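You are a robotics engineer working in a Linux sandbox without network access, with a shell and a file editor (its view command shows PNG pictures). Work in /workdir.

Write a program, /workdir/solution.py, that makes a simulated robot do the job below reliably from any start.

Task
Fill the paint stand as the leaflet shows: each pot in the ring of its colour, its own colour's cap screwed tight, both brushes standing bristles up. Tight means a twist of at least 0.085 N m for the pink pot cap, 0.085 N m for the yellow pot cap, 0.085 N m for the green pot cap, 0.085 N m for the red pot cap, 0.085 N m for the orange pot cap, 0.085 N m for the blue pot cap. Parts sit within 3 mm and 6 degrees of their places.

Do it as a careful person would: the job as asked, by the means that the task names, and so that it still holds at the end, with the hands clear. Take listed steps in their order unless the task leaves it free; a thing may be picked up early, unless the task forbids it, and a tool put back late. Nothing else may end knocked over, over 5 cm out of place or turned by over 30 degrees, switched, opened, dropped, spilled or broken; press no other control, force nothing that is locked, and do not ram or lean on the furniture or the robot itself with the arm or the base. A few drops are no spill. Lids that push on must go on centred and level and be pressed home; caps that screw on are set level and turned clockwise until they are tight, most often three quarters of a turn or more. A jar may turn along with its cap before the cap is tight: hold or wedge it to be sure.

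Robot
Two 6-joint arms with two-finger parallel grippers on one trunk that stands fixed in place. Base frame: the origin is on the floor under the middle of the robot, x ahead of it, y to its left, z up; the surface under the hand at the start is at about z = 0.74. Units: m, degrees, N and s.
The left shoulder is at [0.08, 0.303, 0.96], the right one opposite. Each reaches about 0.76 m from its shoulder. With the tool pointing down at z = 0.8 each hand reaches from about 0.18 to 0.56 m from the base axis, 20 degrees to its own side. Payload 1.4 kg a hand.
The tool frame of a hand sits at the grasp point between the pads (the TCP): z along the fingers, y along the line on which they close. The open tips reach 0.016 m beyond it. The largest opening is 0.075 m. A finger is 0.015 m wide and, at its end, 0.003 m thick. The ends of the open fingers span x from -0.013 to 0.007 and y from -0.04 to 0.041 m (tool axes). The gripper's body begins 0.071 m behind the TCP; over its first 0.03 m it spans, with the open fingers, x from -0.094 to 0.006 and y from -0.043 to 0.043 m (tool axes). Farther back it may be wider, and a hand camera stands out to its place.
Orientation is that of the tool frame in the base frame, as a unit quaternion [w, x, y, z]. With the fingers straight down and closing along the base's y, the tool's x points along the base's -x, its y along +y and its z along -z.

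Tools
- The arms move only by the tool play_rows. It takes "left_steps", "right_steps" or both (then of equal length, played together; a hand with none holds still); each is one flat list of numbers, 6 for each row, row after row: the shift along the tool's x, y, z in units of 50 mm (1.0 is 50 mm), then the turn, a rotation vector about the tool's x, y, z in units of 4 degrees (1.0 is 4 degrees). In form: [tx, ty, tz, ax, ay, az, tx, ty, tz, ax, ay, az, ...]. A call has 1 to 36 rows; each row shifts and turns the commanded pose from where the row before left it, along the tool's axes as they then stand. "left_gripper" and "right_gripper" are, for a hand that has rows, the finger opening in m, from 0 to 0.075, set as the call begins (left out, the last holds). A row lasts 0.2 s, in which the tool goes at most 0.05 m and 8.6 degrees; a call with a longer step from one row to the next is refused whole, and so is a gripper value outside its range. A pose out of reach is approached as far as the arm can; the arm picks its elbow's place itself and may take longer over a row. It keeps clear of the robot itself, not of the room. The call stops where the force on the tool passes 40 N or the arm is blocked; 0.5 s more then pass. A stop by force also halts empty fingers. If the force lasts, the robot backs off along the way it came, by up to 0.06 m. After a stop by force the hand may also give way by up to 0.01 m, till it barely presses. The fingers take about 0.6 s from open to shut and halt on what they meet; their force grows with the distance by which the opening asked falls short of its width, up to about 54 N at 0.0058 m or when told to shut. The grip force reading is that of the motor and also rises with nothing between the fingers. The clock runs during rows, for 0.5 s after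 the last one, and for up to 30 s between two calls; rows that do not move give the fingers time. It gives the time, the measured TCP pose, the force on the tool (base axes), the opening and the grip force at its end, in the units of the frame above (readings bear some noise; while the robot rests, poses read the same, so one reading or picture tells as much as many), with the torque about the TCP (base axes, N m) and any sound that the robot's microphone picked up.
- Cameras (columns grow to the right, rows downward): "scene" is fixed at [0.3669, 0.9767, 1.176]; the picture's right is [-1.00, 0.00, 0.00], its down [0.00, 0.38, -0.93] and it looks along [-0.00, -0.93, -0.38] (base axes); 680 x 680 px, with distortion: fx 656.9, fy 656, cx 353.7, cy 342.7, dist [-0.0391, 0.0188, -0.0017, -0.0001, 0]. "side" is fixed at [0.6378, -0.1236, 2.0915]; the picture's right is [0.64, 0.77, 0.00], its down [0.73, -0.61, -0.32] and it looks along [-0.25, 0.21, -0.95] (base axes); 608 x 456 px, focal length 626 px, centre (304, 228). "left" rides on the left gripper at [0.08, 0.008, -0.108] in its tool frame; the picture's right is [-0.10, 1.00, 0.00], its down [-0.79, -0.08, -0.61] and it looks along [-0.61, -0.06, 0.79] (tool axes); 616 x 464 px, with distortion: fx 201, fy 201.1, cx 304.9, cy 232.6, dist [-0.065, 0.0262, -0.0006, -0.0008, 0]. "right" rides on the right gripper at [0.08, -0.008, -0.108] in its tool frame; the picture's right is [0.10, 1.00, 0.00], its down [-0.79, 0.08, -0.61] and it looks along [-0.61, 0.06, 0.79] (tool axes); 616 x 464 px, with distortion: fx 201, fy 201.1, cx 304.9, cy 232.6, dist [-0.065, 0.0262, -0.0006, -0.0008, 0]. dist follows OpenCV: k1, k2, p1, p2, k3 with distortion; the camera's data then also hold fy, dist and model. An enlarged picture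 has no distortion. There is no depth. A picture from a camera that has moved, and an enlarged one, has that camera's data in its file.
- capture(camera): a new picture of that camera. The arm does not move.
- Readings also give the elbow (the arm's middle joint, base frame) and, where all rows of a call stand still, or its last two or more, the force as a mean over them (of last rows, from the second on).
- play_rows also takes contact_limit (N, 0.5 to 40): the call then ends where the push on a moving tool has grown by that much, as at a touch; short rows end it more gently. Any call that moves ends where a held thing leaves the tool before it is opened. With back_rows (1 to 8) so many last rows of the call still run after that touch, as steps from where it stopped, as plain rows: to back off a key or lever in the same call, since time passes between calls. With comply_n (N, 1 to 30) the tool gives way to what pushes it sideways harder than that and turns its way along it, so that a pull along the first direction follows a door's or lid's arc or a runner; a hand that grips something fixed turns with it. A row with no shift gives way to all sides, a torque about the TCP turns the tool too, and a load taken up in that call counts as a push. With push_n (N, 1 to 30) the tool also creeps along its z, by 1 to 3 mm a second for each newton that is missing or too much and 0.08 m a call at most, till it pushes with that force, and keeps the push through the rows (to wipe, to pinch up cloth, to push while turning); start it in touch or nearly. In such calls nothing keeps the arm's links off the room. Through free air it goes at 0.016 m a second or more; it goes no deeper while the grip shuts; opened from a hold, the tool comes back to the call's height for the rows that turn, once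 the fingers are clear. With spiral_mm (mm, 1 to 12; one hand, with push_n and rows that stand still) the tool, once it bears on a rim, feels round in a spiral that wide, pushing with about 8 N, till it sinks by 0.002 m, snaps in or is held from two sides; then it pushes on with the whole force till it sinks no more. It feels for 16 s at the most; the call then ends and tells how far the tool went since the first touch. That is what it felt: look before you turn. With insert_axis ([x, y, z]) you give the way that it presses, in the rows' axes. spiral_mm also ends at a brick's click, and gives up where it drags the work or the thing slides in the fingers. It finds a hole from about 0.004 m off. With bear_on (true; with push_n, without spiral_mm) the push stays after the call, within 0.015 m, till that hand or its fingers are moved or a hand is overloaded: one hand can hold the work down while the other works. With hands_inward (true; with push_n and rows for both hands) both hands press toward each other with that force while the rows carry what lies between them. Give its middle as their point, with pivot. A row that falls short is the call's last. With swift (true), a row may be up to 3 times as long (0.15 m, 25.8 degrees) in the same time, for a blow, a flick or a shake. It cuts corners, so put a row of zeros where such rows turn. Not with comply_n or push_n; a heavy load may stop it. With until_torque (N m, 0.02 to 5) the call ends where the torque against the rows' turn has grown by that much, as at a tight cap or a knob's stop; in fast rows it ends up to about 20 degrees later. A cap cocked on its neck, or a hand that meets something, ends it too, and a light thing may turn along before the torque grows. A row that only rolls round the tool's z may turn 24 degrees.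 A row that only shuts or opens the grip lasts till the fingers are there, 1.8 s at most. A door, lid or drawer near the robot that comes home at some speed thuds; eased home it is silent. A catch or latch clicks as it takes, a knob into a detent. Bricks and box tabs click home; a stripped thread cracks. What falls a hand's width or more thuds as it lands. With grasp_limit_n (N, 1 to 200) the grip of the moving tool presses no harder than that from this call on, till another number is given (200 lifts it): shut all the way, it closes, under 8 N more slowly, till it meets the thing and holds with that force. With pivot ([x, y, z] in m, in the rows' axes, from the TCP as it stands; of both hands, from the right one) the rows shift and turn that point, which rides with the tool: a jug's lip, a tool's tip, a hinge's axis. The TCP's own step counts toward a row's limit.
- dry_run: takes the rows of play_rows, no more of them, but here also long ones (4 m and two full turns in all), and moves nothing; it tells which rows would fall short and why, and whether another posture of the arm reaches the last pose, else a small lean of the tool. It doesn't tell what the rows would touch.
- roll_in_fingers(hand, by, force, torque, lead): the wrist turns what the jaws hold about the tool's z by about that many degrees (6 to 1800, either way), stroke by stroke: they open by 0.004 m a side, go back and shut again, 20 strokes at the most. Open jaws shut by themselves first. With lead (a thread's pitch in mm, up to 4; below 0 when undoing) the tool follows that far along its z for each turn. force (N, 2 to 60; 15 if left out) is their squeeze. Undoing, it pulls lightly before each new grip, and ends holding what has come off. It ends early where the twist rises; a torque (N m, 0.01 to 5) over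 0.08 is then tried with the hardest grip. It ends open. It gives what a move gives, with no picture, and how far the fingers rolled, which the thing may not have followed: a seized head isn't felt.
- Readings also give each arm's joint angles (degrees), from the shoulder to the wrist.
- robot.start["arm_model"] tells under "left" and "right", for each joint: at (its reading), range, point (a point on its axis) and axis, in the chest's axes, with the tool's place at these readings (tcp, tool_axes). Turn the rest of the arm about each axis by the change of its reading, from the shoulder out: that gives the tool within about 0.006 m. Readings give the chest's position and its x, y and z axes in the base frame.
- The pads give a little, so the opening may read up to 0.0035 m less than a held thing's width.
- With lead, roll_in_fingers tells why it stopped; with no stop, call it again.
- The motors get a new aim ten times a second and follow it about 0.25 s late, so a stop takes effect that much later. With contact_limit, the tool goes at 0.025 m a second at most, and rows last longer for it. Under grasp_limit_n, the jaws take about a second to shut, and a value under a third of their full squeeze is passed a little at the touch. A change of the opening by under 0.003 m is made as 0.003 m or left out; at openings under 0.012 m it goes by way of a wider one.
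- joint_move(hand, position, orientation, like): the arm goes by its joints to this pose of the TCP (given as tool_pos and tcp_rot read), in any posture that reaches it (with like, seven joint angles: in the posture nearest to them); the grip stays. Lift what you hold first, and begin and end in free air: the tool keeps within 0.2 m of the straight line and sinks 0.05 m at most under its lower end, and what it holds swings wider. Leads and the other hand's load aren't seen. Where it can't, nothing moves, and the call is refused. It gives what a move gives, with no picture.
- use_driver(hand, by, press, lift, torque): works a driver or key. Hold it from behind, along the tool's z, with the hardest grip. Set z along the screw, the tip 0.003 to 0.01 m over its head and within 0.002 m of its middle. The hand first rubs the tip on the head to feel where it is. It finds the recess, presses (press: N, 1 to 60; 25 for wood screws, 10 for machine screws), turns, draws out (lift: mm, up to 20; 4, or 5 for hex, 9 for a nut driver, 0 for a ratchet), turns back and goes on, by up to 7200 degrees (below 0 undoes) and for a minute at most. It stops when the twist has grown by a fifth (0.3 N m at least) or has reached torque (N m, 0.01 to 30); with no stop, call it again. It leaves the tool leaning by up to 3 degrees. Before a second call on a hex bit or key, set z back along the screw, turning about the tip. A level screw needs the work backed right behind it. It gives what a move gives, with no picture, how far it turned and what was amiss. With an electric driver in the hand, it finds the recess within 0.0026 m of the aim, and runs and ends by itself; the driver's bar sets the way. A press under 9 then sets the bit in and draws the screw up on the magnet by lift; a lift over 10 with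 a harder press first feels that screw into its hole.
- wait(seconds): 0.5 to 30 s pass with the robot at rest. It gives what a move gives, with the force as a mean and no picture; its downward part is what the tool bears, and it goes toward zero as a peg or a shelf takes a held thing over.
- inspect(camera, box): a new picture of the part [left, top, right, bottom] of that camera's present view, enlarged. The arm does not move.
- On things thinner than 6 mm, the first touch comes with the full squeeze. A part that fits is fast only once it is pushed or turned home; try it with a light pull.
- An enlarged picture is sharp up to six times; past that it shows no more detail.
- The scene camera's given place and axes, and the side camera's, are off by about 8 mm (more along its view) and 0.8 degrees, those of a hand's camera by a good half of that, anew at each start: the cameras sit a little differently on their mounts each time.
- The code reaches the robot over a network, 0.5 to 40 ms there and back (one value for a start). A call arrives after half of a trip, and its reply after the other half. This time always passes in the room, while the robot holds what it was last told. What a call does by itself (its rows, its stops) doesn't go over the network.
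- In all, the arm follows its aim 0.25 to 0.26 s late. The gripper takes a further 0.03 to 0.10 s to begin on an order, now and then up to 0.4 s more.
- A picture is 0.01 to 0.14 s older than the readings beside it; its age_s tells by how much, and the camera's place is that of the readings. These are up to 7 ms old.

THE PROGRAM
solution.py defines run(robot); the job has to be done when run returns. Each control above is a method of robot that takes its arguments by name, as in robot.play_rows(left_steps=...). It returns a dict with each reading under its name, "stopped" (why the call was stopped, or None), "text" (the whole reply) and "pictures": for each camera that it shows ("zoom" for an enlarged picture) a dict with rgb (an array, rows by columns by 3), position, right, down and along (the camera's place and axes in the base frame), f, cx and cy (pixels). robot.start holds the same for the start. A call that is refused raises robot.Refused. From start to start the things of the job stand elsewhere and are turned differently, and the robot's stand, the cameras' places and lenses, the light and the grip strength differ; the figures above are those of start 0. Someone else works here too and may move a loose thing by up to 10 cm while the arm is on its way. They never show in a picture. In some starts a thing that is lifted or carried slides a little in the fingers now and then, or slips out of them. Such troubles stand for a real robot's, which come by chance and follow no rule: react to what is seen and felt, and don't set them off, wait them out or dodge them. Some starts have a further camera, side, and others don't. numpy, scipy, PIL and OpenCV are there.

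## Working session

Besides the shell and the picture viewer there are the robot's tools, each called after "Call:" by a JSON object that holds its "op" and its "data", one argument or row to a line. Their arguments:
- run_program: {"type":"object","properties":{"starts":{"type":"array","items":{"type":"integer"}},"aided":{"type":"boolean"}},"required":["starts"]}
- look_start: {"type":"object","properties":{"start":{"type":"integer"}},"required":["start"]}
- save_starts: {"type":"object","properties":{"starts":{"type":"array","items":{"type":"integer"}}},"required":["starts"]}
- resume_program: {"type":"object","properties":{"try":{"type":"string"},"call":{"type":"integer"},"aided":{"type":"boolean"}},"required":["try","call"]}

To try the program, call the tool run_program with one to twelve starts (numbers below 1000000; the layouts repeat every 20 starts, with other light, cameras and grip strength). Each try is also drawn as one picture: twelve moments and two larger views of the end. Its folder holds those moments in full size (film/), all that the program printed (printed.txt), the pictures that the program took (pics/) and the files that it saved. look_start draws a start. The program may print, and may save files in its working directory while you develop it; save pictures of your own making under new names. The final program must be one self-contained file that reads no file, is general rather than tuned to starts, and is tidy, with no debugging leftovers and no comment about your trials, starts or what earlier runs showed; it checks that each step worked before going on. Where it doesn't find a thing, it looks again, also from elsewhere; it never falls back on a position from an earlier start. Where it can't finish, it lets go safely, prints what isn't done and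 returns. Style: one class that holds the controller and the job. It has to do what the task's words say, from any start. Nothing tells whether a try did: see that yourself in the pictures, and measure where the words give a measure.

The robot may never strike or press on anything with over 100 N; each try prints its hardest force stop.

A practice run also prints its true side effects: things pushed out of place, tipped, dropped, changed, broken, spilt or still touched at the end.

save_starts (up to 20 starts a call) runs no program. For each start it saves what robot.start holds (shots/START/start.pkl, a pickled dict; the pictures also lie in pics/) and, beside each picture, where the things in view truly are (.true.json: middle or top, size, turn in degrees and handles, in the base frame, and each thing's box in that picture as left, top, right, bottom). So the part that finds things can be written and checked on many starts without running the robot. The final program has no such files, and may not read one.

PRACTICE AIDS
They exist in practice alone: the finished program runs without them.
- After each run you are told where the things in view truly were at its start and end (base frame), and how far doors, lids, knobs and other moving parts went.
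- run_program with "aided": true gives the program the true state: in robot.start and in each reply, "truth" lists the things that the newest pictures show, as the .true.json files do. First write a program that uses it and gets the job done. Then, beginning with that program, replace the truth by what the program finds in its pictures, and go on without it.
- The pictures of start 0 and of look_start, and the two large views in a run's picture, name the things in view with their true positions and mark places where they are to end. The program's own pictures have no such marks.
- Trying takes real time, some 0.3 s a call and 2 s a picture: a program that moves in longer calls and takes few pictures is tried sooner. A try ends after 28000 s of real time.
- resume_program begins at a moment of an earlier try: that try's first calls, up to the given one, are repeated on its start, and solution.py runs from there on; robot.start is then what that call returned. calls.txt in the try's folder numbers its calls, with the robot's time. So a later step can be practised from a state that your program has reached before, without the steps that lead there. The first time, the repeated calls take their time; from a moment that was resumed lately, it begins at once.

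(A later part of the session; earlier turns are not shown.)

Call:
{"op": "run_program", "data": {
  "starts": [221,226,227],
  "aided": true
}}

```text
start 221: the program crashed; ended at 965 s after 711 calls; force stops 0; side effects: none; picture: runs/052_start221/film.png
truly, at the start (base frame, m): paint stand middle [0.54, 0.043, 0.757], turned -169.0 degrees; pink paint pot middle [0.61, 0.348, 0.763], turned -42.0 degrees; yellow paint pot middle [0.45, 0.353, 0.763], turned -142.0 degrees; green paint pot middle [0.522, 0.296, 0.763], turned -78.0 degrees; red paint pot middle [0.608, 0.258, 0.763], turned -17.0 degrees; orange paint pot middle [0.448, 0.263, 0.763], turned -117.0 degrees; blue paint pot middle [0.53, 0.35, 0.763], turned -92.0 degrees; chubby brush middle [0.531, -0.3, 0.762], turned -90.0 degrees; chubby brush middle [0.531, -0.346, 0.762], turned -90.0 degrees; pink pot cap middle [0.467, -0.251, 0.751], turned -130.0 degrees; yellow pot cap middle [0.619, -0.251, 0.751], turned -50.0 degrees; green pot cap middle [0.527, -0.197, 0.751], turned -110.0 degrees; red pot cap middle [0.451, -0.197, 0.751], turned -150.0 degrees; orange pot cap middle [0.543, -0.251, 0.751], turned -90.0 degrees; blue pot cap middle [0.603, -0.197, 0.751], turned -70.0 degrees; cap tray middle [0.535, -0.265, 0.75], turned -90.0 degrees
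truly, at the end (base frame, m): paint stand middle [0.54, 0.043, 0.757], turned -169.0 degrees; pink paint pot middle [0.614, 0.025, 0.785], turned -64.0 degrees; yellow paint pot middle [0.548, 0.013, 0.785], turned 166.0 degrees; green paint pot middle [0.483, -0.004, 0.779], turned -158.0 degrees; red paint pot middle [0.597, 0.089, 0.779], turned 117.0 degrees; orange paint pot middle [0.534, 0.076, 0.779], turned 106.0 degrees; blue paint pot middle [0.47, 0.064, 0.779], turned -129.0 degrees; chubby brush middle [0.543, -0.214, 0.752], turned -79.0 degrees; chubby brush middle [0.426, -0.014, 0.815], turned -174.0 degrees; pink pot cap middle [0.467, -0.25, 0.751], turned -130.0 degrees; yellow pot cap middle [0.621, -0.256, 0.751], turned -53.0 degrees; green pot cap middle [0.483, -0.004, 0.797], turned 149.0 degrees; red pot cap middle [0.597, 0.089, 0.797], turned -90.0 degrees; orange pot cap middle [0.534, 0.076, 0.797], turned -174.0 degrees; blue pot cap middle [0.519, -0.007, 0.789], turned -24.0 degrees; cap tray middle [0.535, -0.264, 0.75], turned -90.0 degrees

start 226: the program crashed; ended at 1424 s after 964 calls; force stops 0; side effects: none; picture: runs/052_start226/film.png
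truly, at the start (base frame, m): paint stand middle [0.47, 0.099, 0.757], turned 12.0 degrees; pink paint pot middle [0.485, 0.436, 0.763], turned -33.0 degrees; yellow paint pot middle [0.326, 0.418, 0.763], turned -133.0 degrees; green paint pot middle [0.416, 0.338, 0.763], turned -58.0 degrees; red paint pot middle [0.496, 0.347, 0.763], turned -8.0 degrees; orange paint pot middle [0.337, 0.328, 0.763], turned -108.0 degrees; blue paint pot middle [0.406, 0.427, 0.763], turned -83.0 degrees; chubby brush middle [0.413, -0.25, 0.762], turned -92.0 degrees; chubby brush middle [0.411, -0.296, 0.762], turned -92.0 degrees; pink pot cap middle [0.35, -0.199, 0.751], turned -132.0 degrees; yellow pot cap middle [0.502, -0.204, 0.751], turned -52.0 degrees; green pot cap middle [0.412, -0.147, 0.751], turned -112.0 degrees; red pot cap middle [0.336, -0.145, 0.751], turned -152.0 degrees; orange pot cap middle [0.426, -0.201, 0.751], turned -92.0 degrees; blue pot cap middle [0.488, -0.149, 0.751], turned -72.0 degrees; cap tray middle [0.418, -0.215, 0.75], turned -92.0 degrees
truly, at the end (base frame, m): paint stand middle [0.47, 0.099, 0.757], turned 12.0 degrees; pink paint pot middle [0.403, 0.116, 0.784], turned -99.0 degrees; yellow paint pot middle [0.462, 0.133, 0.779], turned 176.0 degrees; green paint pot middle [0.526, 0.146, 0.779], turned -97.0 degrees; red paint pot middle [0.414, 0.053, 0.779], turned -72.0 degrees; orange paint pot middle [0.477, 0.066, 0.779], turned -168.0 degrees; blue paint pot middle [0.462, 0.342, 0.761], turned -92.0 degrees; chubby brush middle [0.544, -0.061, 0.747], turned 118.0 degrees; chubby brush middle [0.594, -0.058, 0.747], turned -59.0 degrees; pink pot cap middle [0.429, 0.095, 0.78], turned 89.0 degrees; yellow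 pot cap middle [0.462, 0.133, 0.797], turned 147.0 degrees; green pot cap middle [0.526, 0.146, 0.797], turned 44.0 degrees; red pot cap middle [0.414, 0.053, 0.797], turned -142.0 degrees; orange pot cap middle [0.477, 0.066, 0.797], turned -118.0 degrees; blue pot cap middle [0.488, -0.149, 0.751], turned -72.0 degrees; cap tray middle [0.418, -0.215, 0.75], turned -92.0 degrees

start 227: the program crashed; ended at 1924 s after 1312 calls; force stops 0; side effects: chubby brush is still touched; picture: runs/052_start227/film.png
truly, at the start (base frame, m): paint stand middle [0.451, -0.024, 0.757], turned -21.0 degrees; pink paint pot middle [0.512, 0.344, 0.763], turned -36.0 degrees; yellow paint pot middle [0.352, 0.331, 0.763], turned -136.0 degrees; green paint pot middle [0.454, 0.236, 0.763], turned -65.0 degrees; red paint pot middle [0.519, 0.254, 0.763], turned -11.0 degrees; orange paint pot middle [0.359, 0.242, 0.763], turned -111.0 degrees; blue paint pot middle [0.45, 0.323, 0.763], turned 121.0 degrees; chubby brush middle [0.438, -0.353, 0.762], turned -88.0 degrees; chubby brush middle [0.44, -0.399, 0.762], turned -88.0 degrees; pink pot cap middle [0.373, -0.306, 0.751], turned -128.0 degrees; yellow pot cap middle [0.525, -0.301, 0.751], turned -48.0 degrees; green pot cap middle [0.431, -0.25, 0.751], turned -108.0 degrees; red pot cap middle [0.355, -0.253, 0.751], turned -148.0 degrees; orange pot cap middle [0.449, -0.304, 0.751], turned -88.0 degrees; blue pot cap middle [0.507, -0.248, 0.751], turned -68.0 degrees; cap tray middle [0.441, -0.318, 0.75], turned -88.0 degrees
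truly, at the end (base frame, m): paint stand middle [0.451, -0.024, 0.757], turned -21.0 degrees; pink paint pot middle [0.464, 0.136, 0.758], turned -48.0 degrees; yellow paint pot middle [0.463, 0.008, 0.779], turned -156.0 degrees; green paint pot middle [0.436, 0.093, 0.758], turned -135.0 degrees; red paint pot middle [0.379, -0.034, 0.779], turned -22.0 degrees; orange paint pot middle [0.439, -0.055, 0.779], turned 118.0 degrees; blue paint pot middle [0.498, -0.078, 0.779], turned 94.0 degrees; chubby brush middle [0.417, 0.053, 0.976], turned -21.0 degrees; chubby brush middle [0.478, -0.191, 0.759], turned 53.0 degrees; pink pot cap middle [0.372, -0.304, 0.751], turned -128.0 degrees; yellow pot cap middle [0.463, 0.008, 0.797], turned 27.0 degrees; green pot cap middle [0.43, -0.249, 0.751], turned -108.0 degrees; red pot cap middle [0.379, -0.034, 0.797], turned -125.0 degrees; orange pot cap middle [0.439, -0.055, 0.797], turned -24.0 degrees; blue pot cap middle [0.518, -0.258, 0.751], turned 107.0 degrees; cap tray middle [0.44, -0.316, 0.75], turned -88.0 degrees
```

```bash
cd /workdir
for s in 221 226 227; do echo "#### $s"; tail -3 runs/052_start$s/printed.txt | cut -c1-150; grep "^=====\|^DROP\|^Setback\|^ERR" runs/052_start$s/log.txt | sed 's/^Setback: /  ! /; s/the //g; s/stand \[.*//' | cut -c1-125 | uniq -c | awk '{c=$1; $1=""; print (c>1? c"x":"") $0}' | grep -v "^ ====="; done
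```

```text
#### 221
 DROP 95 green pot [0.509 0.083 0.805] ([0.51, 0.088, 0.792], -132.0, 0)
 DROP 144 yellow pot [0.54 0. 0.81] ([0.548, 0.013, 0.785], 166.0, 74)
8x ! no hand can bring yellow pot to its place
 DROP 173 pink pot [0.6 0.013 0.823] ([0.614, 0.025, 0.785], -64.0, 52)
8x ! no hand can bring pink pot to its place
 DROP 217 blue pot [0.527 0.348 0.796] ([0.519, 0.35, 0.763], -92.0, 0)
 DROP 264 orange pot [0.529 0.07 0.848] ([0.533, 0.076, 0.779], 173.0, 0)
 DROP 313 red pot [0.601 0.255 0.791] ([0.54, 0.261, 0.761], -92.0, 90)
 DROP 394 green cap [ 0.515 -0.156 0.812] ([0.521, -0.149, 0.82], -93.0, 0)
 DROP 458 blue cap [ 0.513 -0.012 0.833] ([0.517, -0.008, 0.788], -20.0, 36)
3x ! right hand cannot bring blue cap to [0.465 0.06 0.788]
5x ! no hand can bring blue cap to its place
 DROP 516 orange cap [0.409 0.06 0.837] ([0.415, 0.06, 0.78], -118.0, 0)
 DROP 573 red cap [ 0.443 -0.201 0.806] ([0.451, -0.197, 0.751], -150.0, 0)
 DROP 646 purple brush [ 0.483 -0.209 0.859] [([0.531, -0.299, 0.762], -90.0, 90), ([0.588, -0.242, 0.752], 110.0, 90)]
#### 226
 DROP 95 green pot [0.498 0.241 0.809] ([0.502, 0.227, 0.758], -75.0, 0)
 DROP 147 yellow pot [0.312 0.435 0.799] ([0.324, 0.423, 0.763], -128.0, 0)
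 DROP 189 pink pot [0.391 0.13 0.809] ([0.406, 0.119, 0.784], -75.0, 46)
 DROP 231 blue pot [0.464 0.365 0.83 ] ([0.458, 0.345, 0.761], -84.0, 90)
6x ! blue pot is not seen well
 ! it found no way there; nothing moved
 ! blue pot is not seen well
 DROP 356 orange pot [0.433 0.225 0.837] ([0.444, 0.21, 0.758], -136.0, 0)
 DROP 398 red pot [0.448 0.14 0.845] ([0.408, 0.253, 0.756], 101.0, 91)
3x ! fingers did not shut on red pot
 DROP 478 green cap [0.51 0.055 0.824] ([0.512, 0.036, 0.83], -86.0, 3)
 DROP 548 yellow cap [0.401 0.001 0.81 ] ([0.402, -0.013, 0.746], -7.0, 180)
 DROP 609 pink cap [0.409 0.076 0.836] ([0.426, 0.098, 0.78], 89.0, 180)
6x ! something is in way of right hand
 ! something is in way of left hand
 ! something is in way of right hand
 DROP 700 orange cap [ 0.463 -0.056 0.819] ([0.445, -0.061, 0.746], -177.0, 180)
 DROP 759 red cap [ 0.341 -0.132 0.813] ([0.336, -0.145, 0.751], -152.0, 0)
 DROP 804 purple brush [ 0.413 -0.044 0.931] [([0.413, -0.25, 0.762], -92.0, 90), ([0.592, -0.071, 0.747], -63.0, 90)]
 ! something is in way of right hand
2x ! purple brush is not seen well
 ! fingers did not shut on purple brush
3x ! something is in way of right hand
 ! fingers did not shut on purple brush
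#### 227
 DROP 118 green pot [0.526 0.07 0.813] ([0.436, 0.093, 0.758], -135.0, 180)
2x ! green pot is not where it was
 ! green pot is not seen well
 ! green pot is not where it was
2x ! green pot is not seen well
2x ! green pot is not where it was
 DROP 279 yellow pot [0.367 0.314 0.801] ([0.355, 0.31, 0.763], -141.0, 0)
 ! stand is not seen where it was
 ! pink pot slipped out of fingers
 DROP 373 pink pot [0.462 0.136 0.819] ([0.464, 0.136, 0.758], -48.0, 0)
 DROP 578 blue pot [0.462 0.309 0.826] ([0.459, 0.302, 0.763], 117.0, 0)
 ! stand is not seen where it was
 DROP 662 orange pot [ 0.437 -0.056 0.811] ([0.439, -0.062, 0.785], -161.0, 51)
 ! orange pot is not where it was
 ! orange pot is not seen well in fingers
 DROP 766 red pot [0.528 0.273 0.84 ] ([0.381, 0.239, 0.763], -5.0, 0)
 ! stand is not seen where it was
 DROP 836 yellow cap [ 0.524 -0.272 0.81 ] ([0.526, -0.272, 0.757], -43.0, 23)
 DROP 887 blue cap [ 0.504 -0.224 0.81 ] ([0.52, -0.261, 0.751], 102.0, 180)
8x ! blue cap is not seen well
 DROP 1013 orange cap [ 0.453 -0.286 0.815] ([0.453, -0.284, 0.751], -79.0, 0)
 DROP 1057 red cap [ 0.385 -0.095 0.827] ([0.381, -0.24, 0.751], 45.0, 180)
 ! something is in way of right hand
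3x ! red cap is not seen well
 DROP 1171 purple brush [ 0.409 -0.025 0.949] [([0.526, 0.126, 0.747], -37.0, 90), ([0.439, -0.397, 0.762], -88.0, 90)]
 ! purple brush is not seen well in fingers
2x ! fingers did not shut on purple brush
 ! there is no free place for purple brush
4x ! fingers did not shut on purple brush
 ! there is no free place for purple brush
```

```bash
cd /workdir && wc -l src/* && ls runs | tail -20
```

```text
  281 src/10_geometry.py
  215 src/20_vision.py
  221 src/30_parts.py
  354 src/40_control.py
  191 src/50_plan.py
  364 src/60_job.py
   17 src/90_run.py
 1643 total
044_start106
044_start107
044_start109
044_start112
044_start118
045_start121
045_start126
045_start127
045_start134
045_start139
046_start203
046_start209
047_start139
048_start126
049_start134
050_start134
051_start134
052_start221
052_start226
052_start227
```

```bash
cd /workdir && cat src/60_job.py src/90_run.py
```

```text
    # ------------------------------------------------------------ taking and putting

    def take(self, part):
        """Goes over a part, looks again and, if it still lies as it did, takes it."""
        foot, axis, (hand, grasp, heading, part.onward) = part.foot, part.axis, self.route(part)
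        p, R = grasp_pose(foot, axis, *grasp, heading)
        self.travel(hand, p + 0.075 * UP, R)
        self.grip(hand, OPENING[part.kind])
        middle = foot + axis * [1, 1, 0] * 0.37 * LENGTH[part.kind]
        if not any(seen is part for half in (0.075, 0.14) for seen in self.notice(hand, middle, half, part)):
            if self.measure(hand, part, foot, axis, ROUGHLY) is None:
                part.foot = None
                raise Setback(f"the {part.name} is not where it was")
        heading = level_headings(part.axis, heading)[0]
        p, R = grasp_pose(part.foot, part.axis, *grasp, heading)
        if norm(part.foot - foot) > 0.015 or part.axis @ axis < np.cos(20 * DEG) or self.room(hand, part, p, R)[1] <= 0:
            return
        if part.kind == "brush" or part.axis[2] > LEVEL:
            self.close_in(part, hand, grasp, heading, UP, (0.04 if part.kind == "pot" else 0.028, 0))
        else:
            self.move(hand, [(p + 0.045 * UP, R, NO_FORCE)])
            self.reach(hand, p, R)
        self.clasp(part, hand)
        self.emptied.append((part.foot, part.axis))
        self.shift(hand, 0.045 * UP)
        if not self.measure_held(part):
            raise Setback(f"the {part.name} is not seen well in the fingers")

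    def close_in(self, part, hand, grasp, heading, way, distances):
        """Brings the open fingers round a part in steps, measuring its place before each."""
        for distance in distances:
            found = self.measure(hand, part, part.foot, part.axis, ROUGHLY, part.lean)
            if found is None:
                raise Setback(f"the {part.name} is not seen well")
            part.foot = found[0]
            if part.kind == "brush" or part.hand:
                part.axis = found[1]
                heading = heading if part.hand else level_headings(part.axis, heading)[0]
            p, R = grasp_pose(part.foot, part.axis, *grasp, heading)
            self.reach(hand, p + distance * way, R)

    def reach(self, hand, p, R):
        """Goes straight to a pose, and back again if something is in the way."""
        start = self.pose(hand)
        arrived = self.move(hand, [(p, R, NO_FORCE)])
        print("AT", self.robot.n, np.round((self.pose(hand)[0] - p) @ R / MM, 1))  #DBG
        if not arrived or norm(self.pose(hand)[0] - p) > 9 * MM:
            self.move(hand, [(*start, NO_FORCE)])
            raise Setback(f"something is in the way of the {hand} hand")

    def clasp(self, part, hand):
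        """Shuts the fingers on a part and checks its width."""
        width = self.grip(hand, 0, GRIP_FORCE)
        print("CLASP", self.robot.n, part.name, width)  #DBG
        if not -3.5 * MM < width - 2 * RADIUS[part.kind] < 1.5 * MM:
            self.grip(hand, OPENING[part.kind])
            raise Setback(f"the fingers did not shut on the {part.name}")
        p, R = self.pose(hand)
        part.hand, part.held_foot, part.held_axis = hand, (part.foot - p) @ R, part.axis @ R
        part.held_foot[1] = part.held_axis[1] = 0
        part.lean = (3 if part.kind != "brush" and part.axis[2] > LEVEL else 12) * DEG

    def let_go(self, part):
        """Opens the fingers and raises them; gives the hand."""
        hand = part.hand
        (part.foot, part.axis), part.hand = self.held_pose(hand), None
        if abs(part.axis[2]) > 0.9:
            part.axis = np.sign(part.axis[2]) * UP
        self.grip(hand, OPENING[part.kind])
        self.shift(hand, 0.045 * UP)
        return hand

    def set_down(self, part, corner):
        """Stands a pot or cap on a free corner of the stand, to be taken anew."""
        heading = self.heading_at(part, self.on_stand(corner, 0))
        self.travel(part.hand, *self.carry_pose(part, self.on_stand(corner, 0.035), UP, heading))
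        self.check_stand(part.hand)
        self.measure_held(part)
        self.carry(part, [self.on_stand(corner, -0.004)], heading)
        self.let_go(part)

    def put_aside(self, part):
        """Puts a part that is not getting home back where it lay, or where something else stood."""
        hand, places = part.hand, self.emptied[-1:]
        for foot in [foot for foot, axis in self.emptied if axis[2] > LEVEL and not self.over_stand(foot)]:
            places.append((foot + 0.01 * UP, facing(bearing(hand, foot))) if part.kind == "brush" else (foot, UP))
        for foot, axis in places:
            heading = self.stance(hand, part, foot, axis, self.held_grasp(part))[1]
            if heading is not None:
                self.travel(hand, *self.carry_pose(part, foot + 0.04 * UP, axis, heading))
                self.carry(part, [foot], heading, axis)
                self.let_go(part)
                return
        raise Setback(f"there is no free place for the {part.name}")

    def insert(self, part):
        """Puts a pot into its well or a brush into its hole, and checks that it stands there."""
        hand, heading = part.hand, self.heading_at(part, self.on_stand(part.home))

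        def depth():
            return STAND_Z - self.held_pose(hand)[0][2]

        p, R = self.carry_pose(part, self.on_stand(part.home) + HOVER, UP, heading)
        short = p - 0.13 * facing(heading) + 0.025 * UP
        if self.marks_in_view(hand, p, R) < 3 and self.room(hand, part, short, R)[1] > 0:
            self.travel(hand, short, R)
            self.sight(hand, part.home)
        self.travel(hand, *self.carry_pose(part, self.on_stand(part.home) + HOVER, UP, heading))
        self.check_stand(hand, part.home)
        self.measure_held(part)
        for attempt, beyond in enumerate(np.outer([0, 0, 1.5, -1.5, 3, -3], MM * facing(heading))):
            self.carry(part, [self.on_stand(part.home, 0.012)], heading)
            self.sight(hand, part.home)
            if not attempt:
                self.measure_held(part)
            self.carry(part, [self.on_stand(part.home, height) + beyond for height in (0.003, -0.012)], heading, speed=0.02)
            print("INSERT", self.robot.n, np.round((self.held_pose(hand)[0] - self.on_stand(part.home)) / MM, 1))  #DBG
            if depth() < 0.006:
                self.sight(hand, part.home)
                self.measure_held(part, STAND_Z)
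                continue
            seated = self.carry_pose(part, self.on_stand(part.home) + beyond, UP, heading)
            self.move(hand, [(*seated, force * -UP) for force in (0, 3, 3, 1)])
            print("SEATED", self.robot.n, np.round((self.held_pose(hand)[0] - self.on_stand(part.home)) / MM, 1))  #DBG
            if depth() > -0.66 * part.home[2]:
                part.spot = part.home
                return self.confirm(part, self.let_go(part))
        self.carry(part, [self.on_stand(part.home, 0.02)], heading)
        raise Setback(f"the {part.name} does not go in")

    def examine(self, part, hand):
        """Looks at a part that was put in its place, and gives how far it stands above its seat."""
        self.check_stand(hand, part.home)
        found = self.measure(hand, part, self.on_stand(part.spot), UP, (1.2, 1.2, 5))
        if found is None:
            part.misses += 1
            if part.misses % 3 == 0:
                part.spot = part.foot = None
            raise Setback(f"the {part.name} is not seen in its place")
        offset = self.in_stand_frame(found[0]) - part.home
        print("EXAMINE", self.robot.n, part.name, np.round(offset / MM, 1), round(np.arccos(found[1][2]) / DEG, 1))  #DBG
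        if norm(offset[:2]) > 4 * MM or offset[2] > 6.5 * MM or found[1][2] < np.cos(6 * DEG):
            part.spot, part.foot = None, found[0]
            raise Setback(f"the {part.name} does not stand in its place")
        part.spot = np.r_[part.home[:2] + offset[:2], part.spot[2]]
        return offset[2]

    def confirm(self, part, hand=None):
        """Checks that a part is home, with a hand that is over it or else from a new side."""
        if hand is None:
            hand, grasp, heading = self.best_stance(part, grasps(part.kind))
            self.travel(hand, *grasp_pose(self.on_stand(part.home) + 0.045 * UP, UP, *grasp, heading))
        if self.examine(part, hand) > 2 * MM and part.kind == "cap":
            part.tight = False
            raise Setback(f"the {part.name} is not screwed down")
        part.done = True

    # ------------------------------------------------------------ caps

    def start_cap(self, cap):
        """Hooks a cap's low edge over the neck, then slides and levels it till it sinks onto the thread."""
        hand, heading = cap.hand, self.heading_at(cap, self.on_stand(cap.home), 15 * DEG)
        pot, low = self.pot_of(cap), -facing(heading)
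        leaning, first = rot(np.cross(UP, low) * HOOK_TILT) @ UP, heading + 15 * DEG
        self.travel(hand, *self.carry_pose(cap, self.on_stand(pot.spot, RIM + 0.035), leaning, first))
        aim = HOOK_OFFSET * low
        for _ in range(6):
            self.check_stand(hand)
            found = self.measure(hand, pot, pot.foot, UP, (1.5, 1.5, 0.2), DEG)
            if found is not None:
                pot.spot = np.r_[self.in_stand_frame(found[0])[:2], pot.home[2]]
            self.measure_held(cap)
            self.carry(cap, [self.on_stand(pot.spot, RIM + 0.012) + aim], first, leaning)
            self.sight(hand)
            rim = self.on_stand(pot.spot, RIM)
            self.carry(cap, [rim + aim + lift * UP for lift in (0.003, -0.005)], first, leaning, 0.02)
            self.sight(hand)
            rim = self.on_stand(pot.spot, RIM)
            self.measure_held(cap, rim[2])
            offset = self.held_pose(hand)[0] - rim
            print("TOUCH", self.robot.n, np.round(offset @ rot_z(heading) / MM, 1), self.rel(cap, heading), round(self.held_grasp(cap)[1] / DEG))  #DBG
            aim = aim + np.clip(0.6 * (HOOK_OFFSET * low - offset), -MM, MM) * [1, 1, 0]
            stops = [(offset, leaning, 0, 0), (0 * low, leaning, 15, 1.5), (-0.003 * UP, UP, 25, 0.5), (-0.006 * UP, UP, 30, 0)]
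            self.move(hand, [(*self.carry_pose(cap, rim + way, axis, first - turn * DEG), -4 * UP - push * low)
                             for way, axis, turn, push in stops], 0.01)
            print("READ", np.round((self.held_pose(hand)[0] - rim) @ rot_z(heading) / MM, 1))  #DBG
            self.sight(hand)
            print("HOOK", self.robot.n, np.round((self.held_pose(hand)[0] - rim) @ rot_z(heading) / MM, 1), self.rel(cap, heading))  #DBG
            if self.held_pose(hand)[0][2] < rim[2] - 3.5 * MM:
                self.move(hand, [(*self.pose(hand), -UP)])
                cap.spot = np.r_[pot.spot[:2], THREAD_START]
                return self.let_go(cap)
            self.carry(cap, [rim + 0.004 * UP], heading)
            self.carry(cap, [rim + 0.035 * UP], first, leaning)
        raise Setback(f"the {cap.name} does not sink onto its neck")

    def turn_range(self, hand, cap, grasp, heading):
        """The headings between which the hand can turn a cap, from the leftmost to the rightmost."""
        ends = []
        for side in (1, -1):
            end = heading + side * 25 * DEG
            for turn in heading + side * np.arange(30, 51, 5) * DEG:
                if self.room(hand, cap, *grasp_pose(cap.foot, UP, *grasp, turn))[1] < 0.005:
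                    break
                end = turn
            ends.append(end)
        return ends

    def stroke(self, hand, stops):
        """Grips a cap and turns it while it wedges the pot in its well. Gives the twist at the end."""
        if abs(self.grip(hand, 0) - 2 * RADIUS["cap"] + MM) > 2 * MM:
            self.grip(hand, OPENING["cap"])
            raise Setback("the fingers did not shut on the cap")
        force = -PRESS_FORCE * UP + WEDGE_FORCE * facing(bearing(hand, stops[0][0]))
        arrived = self.move(hand, [(p, R, force) for p, R in stops])
        twist = self.now[hand + "_torque"][2]
        print("STROKE", self.robot.n, self.now[hand + "_width"], self.now[hand + "_contact_force"], self.now[hand + "_torque"], end=" ")  #DBG
        if arrived:
            self.move(hand, [(*stops[-1], -UP)])
        self.grip(hand, OPENING["cap"])
        if not arrived:
            raise Setback("the hand was stopped while it turned the cap")
        return twist

    def screw(self, cap):
        """Turns a cap down in strokes, till two have ended with the twist of a tight cap."""
        hand, grasp, heading = self.best_stance(cap, [(0.006, tilt) for _, tilt in grasps("cap")], 25 * DEG)
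        first, last = self.turn_range(hand, cap, grasp, heading)

        def arc(start, end, lift=0.0):
            turns = np.linspace(start, end, int(abs(end - start) / (6 * DEG)) + 2)
            return [grasp_pose(self.on_stand(cap.spot) + lift * UP, UP, *grasp, turn) for turn in turns]

        def swing(start, end, lift=0.0):
            self.move(hand, [(*stop, NO_FORCE) for stop in arc(start, end, lift)])

        self.travel(hand, *arc(heading, heading, 0.033)[0])
        self.grip(hand, OPENING["cap"])
        self.examine(cap, hand)
        print("ON", self.robot.n, hand, round(grasp[1] / DEG), round((first - last) / DEG), self.dbg(hand, cap))  #DBG
        # The hand learns both ends of its swing above the cap before it comes down round it.
        for start, end, lift in ((heading, last, 0.025), (last, first, 0.025), (first, first, 0)):
            swing(start, end, lift)
            self.sight(hand)
        twists = []
        while not cap.tight and len(twists) * (first - last) < MOST_TURN:
            swing(last if twists else first, first)
            twists.append(self.stroke(hand, arc(first, last)))
            print()  #DBG
            cap.spot[2] = max(cap.spot[2] - (first - last) / (2 * np.pi) * PITCH, SEAT["cap"])
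            cap.tight = len(twists) * (first - last) > LEAST_TURN and sorted(twists)[-2] > TIGHT + ROLL_FRICTION
        swing(last, heading)
        self.shift(hand, 0.035 * UP)
        if not cap.tight:
            raise Setback(f"the {cap.name} does not get tight")
        self.confirm(cap, hand)
        print("OFF", self.dbg(hand, cap))  #DBG

    # ------------------------------------------------------------ from hand to hand

    def meeting(self, part, grasp):
        """Where a part is best passed on to this grasp: its foot and axis, and each hand's heading."""
        ways = ((part.hand, self.held_grasp(part)), (other(part.hand), grasp))
        sides = np.sign([BASE[hand][1] for hand, _ in ways])

        def unpack(v):
            return np.array([0.36, 0, 0.96]) + 0.15 * v[:3], rot(np.r_[v[3:5], 0]) @ UP, v[5:] - 1.4 * sides

        def cost(v):
            foot, axis, headings = unpack(v)
            margins, balls = [(foot[2] - 0.9) * 10 + 0.4, (foot[0] - 0.3) * 10 + 0.4], []
            for (hand, way), heading, side in zip(ways, headings, sides):
                p, R = grasp_pose(foot, axis, *way, heading)
                balls.append(hand_balls(p, R, OPENING[part.kind]))
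                margins += [0.2 - side * R[1, 2], (balls[-1][:, 0].min() - BEAM_X) * 10]
                for q in (inverse(hand, p - back * R[:, 2], R, -np.pi) for back in (0, 0.07)):
                    margins += [-2] if q is None else [*(q - JOINT_RANGE[:, 0]), *(JOINT_RANGE[:, 1] - q), q[2] - 0.6]
            a, b = balls[0][:, None], balls[1]
            margins.append((norm(a[..., :3] - b[:, :3]) - a[..., 3] - b[:, 3]).min() * 20)
            return np.exp(-8 * np.array(margins)).sum() + 0.01 * v @ v + 0.08 * v[2] ** 2

        guesses = np.random.default_rng(0).normal(size=(1500, 7)) * [0.3, 0.3, 0.3, 0.8, 0.8, 1.5, 1.5]
        best = min((minimize(cost, guess, method="Powell", options={"xtol": 0.02, "ftol": 0.01})
                    for guess in sorted(guesses, key=cost)[:4]), key=lambda fit: fit.fun)
        print("MEET", round(best.fun, 2), unpack(best.x))  #DBG
        if best.fun > 2:
            raise Setback(f"the {part.name} cannot be passed on")
        return unpack(best.x)

    def hand_over(self, part, grasp):
        """Passes a part to the other hand in the air."""
        giver, taker = part.hand, other(part.hand)
        foot, axis, headings = self.meeting(part, grasp)
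        self.travel(giver, *self.carry_pose(part, foot, axis, headings[0]))
        self.measure_held(part)
        part.foot, part.axis = self.held_pose(giver)
        p, R = grasp_pose(part.foot, part.axis, *grasp, headings[1])
        self.grip(taker, OPENING[part.kind])
        self.travel(taker, p - 0.07 * R[:, 2], R)
        self.close_in(part, taker, grasp, headings[1], -R[:, 2], (0.03, 0))
        self.clasp(part, taker)
        part.onward.pop(0)
        self.grip(giver, OPENING[part.kind])
        self.shift(giver, -0.07 * self.pose(giver)[1][:, 2])
        self.park(giver)
        self.measure_held(part)

    # ------------------------------------------------------------ the job

    def advance(self, part):
        """Takes the next step with a part."""
        if not self.stand_found:
            self.find_stand()
        elif part.spot is not None:
            (self.confirm if part.tight else self.screw)(part)
        elif part.foot is None:
            if not any(self.search(hand, [part], part) for hand in self.finders(part)):
                raise Setback(f"the {part.name} is not found")
        elif not part.hand:
            self.take(part)
        elif part.onward:
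            stage, where = part.onward[0]
            (self.hand_over if stage == "pass" else self.set_down)(part, where)
        else:
            (self.start_cap if part.kind == "cap" else self.insert)(part)

    def attempt(self, step, *arguments):
        """Takes a step and tells whether it went without a setback."""
        try:
            step(*arguments)
        except (Setback, ValueError, self.robot.Refused) as trouble:
            print(f"Setback: {trouble}")
            self.on_setback(trouble)  #DBG
            return False
        return True

    def complete(self, part):
        """Works on a part till it is in its place, with another approach after each setback,
        and with a new grasp after three of them in a row."""
        setbacks = in_hand = 0
        for _ in range(45):
            self.approach = APPROACHES[setbacks % len(APPROACHES)]
            failed = not (self.attempt(self.put_aside, part) if in_hand == 3 else self.attempt(self.advance, part))
            setbacks, in_hand = setbacks + failed, in_hand + failed if part.hand else 0
            if part.done or setbacks > 15:
                break
        if part.hand:
            self.attempt(self.put_aside, part)
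        return part.done

    def finders(self, part):
        return HANDS if part.kind == "pot" else HANDS[::-1]

    def prepare(self):
        """Learns where the cameras, the stand and the parts are."""
        for hand in HANDS:
            self.park(hand)
        for hand in HANDS:
            if not self.find_fingertips(hand):
                any(self.find_fingertips(hand) for _ in self.lookouts(hand))
        self.find_stand()
        for hand in HANDS:
            self.search(hand, [part for part in self.parts if self.finders(part)[0] == hand])

    def work(self):
        """Does the job, takes the hands away and says what is not done."""
        for _ in range(3):
            if self.attempt(self.prepare):
                break
        for part in self.parts:
            if self.stand_found and (part.kind != "cap" or self.pot_of(part).done):
                self.complete(part)
        for hand in HANDS:
            self.attempt(self.park, hand)
        undone = [part.name for part in self.parts if not part.done]
        print(f"Not done: {', '.join(undone)}." if undone else "The paint stand is filled.")


def run(robot):
    PaintStandJob(robot).work()
```

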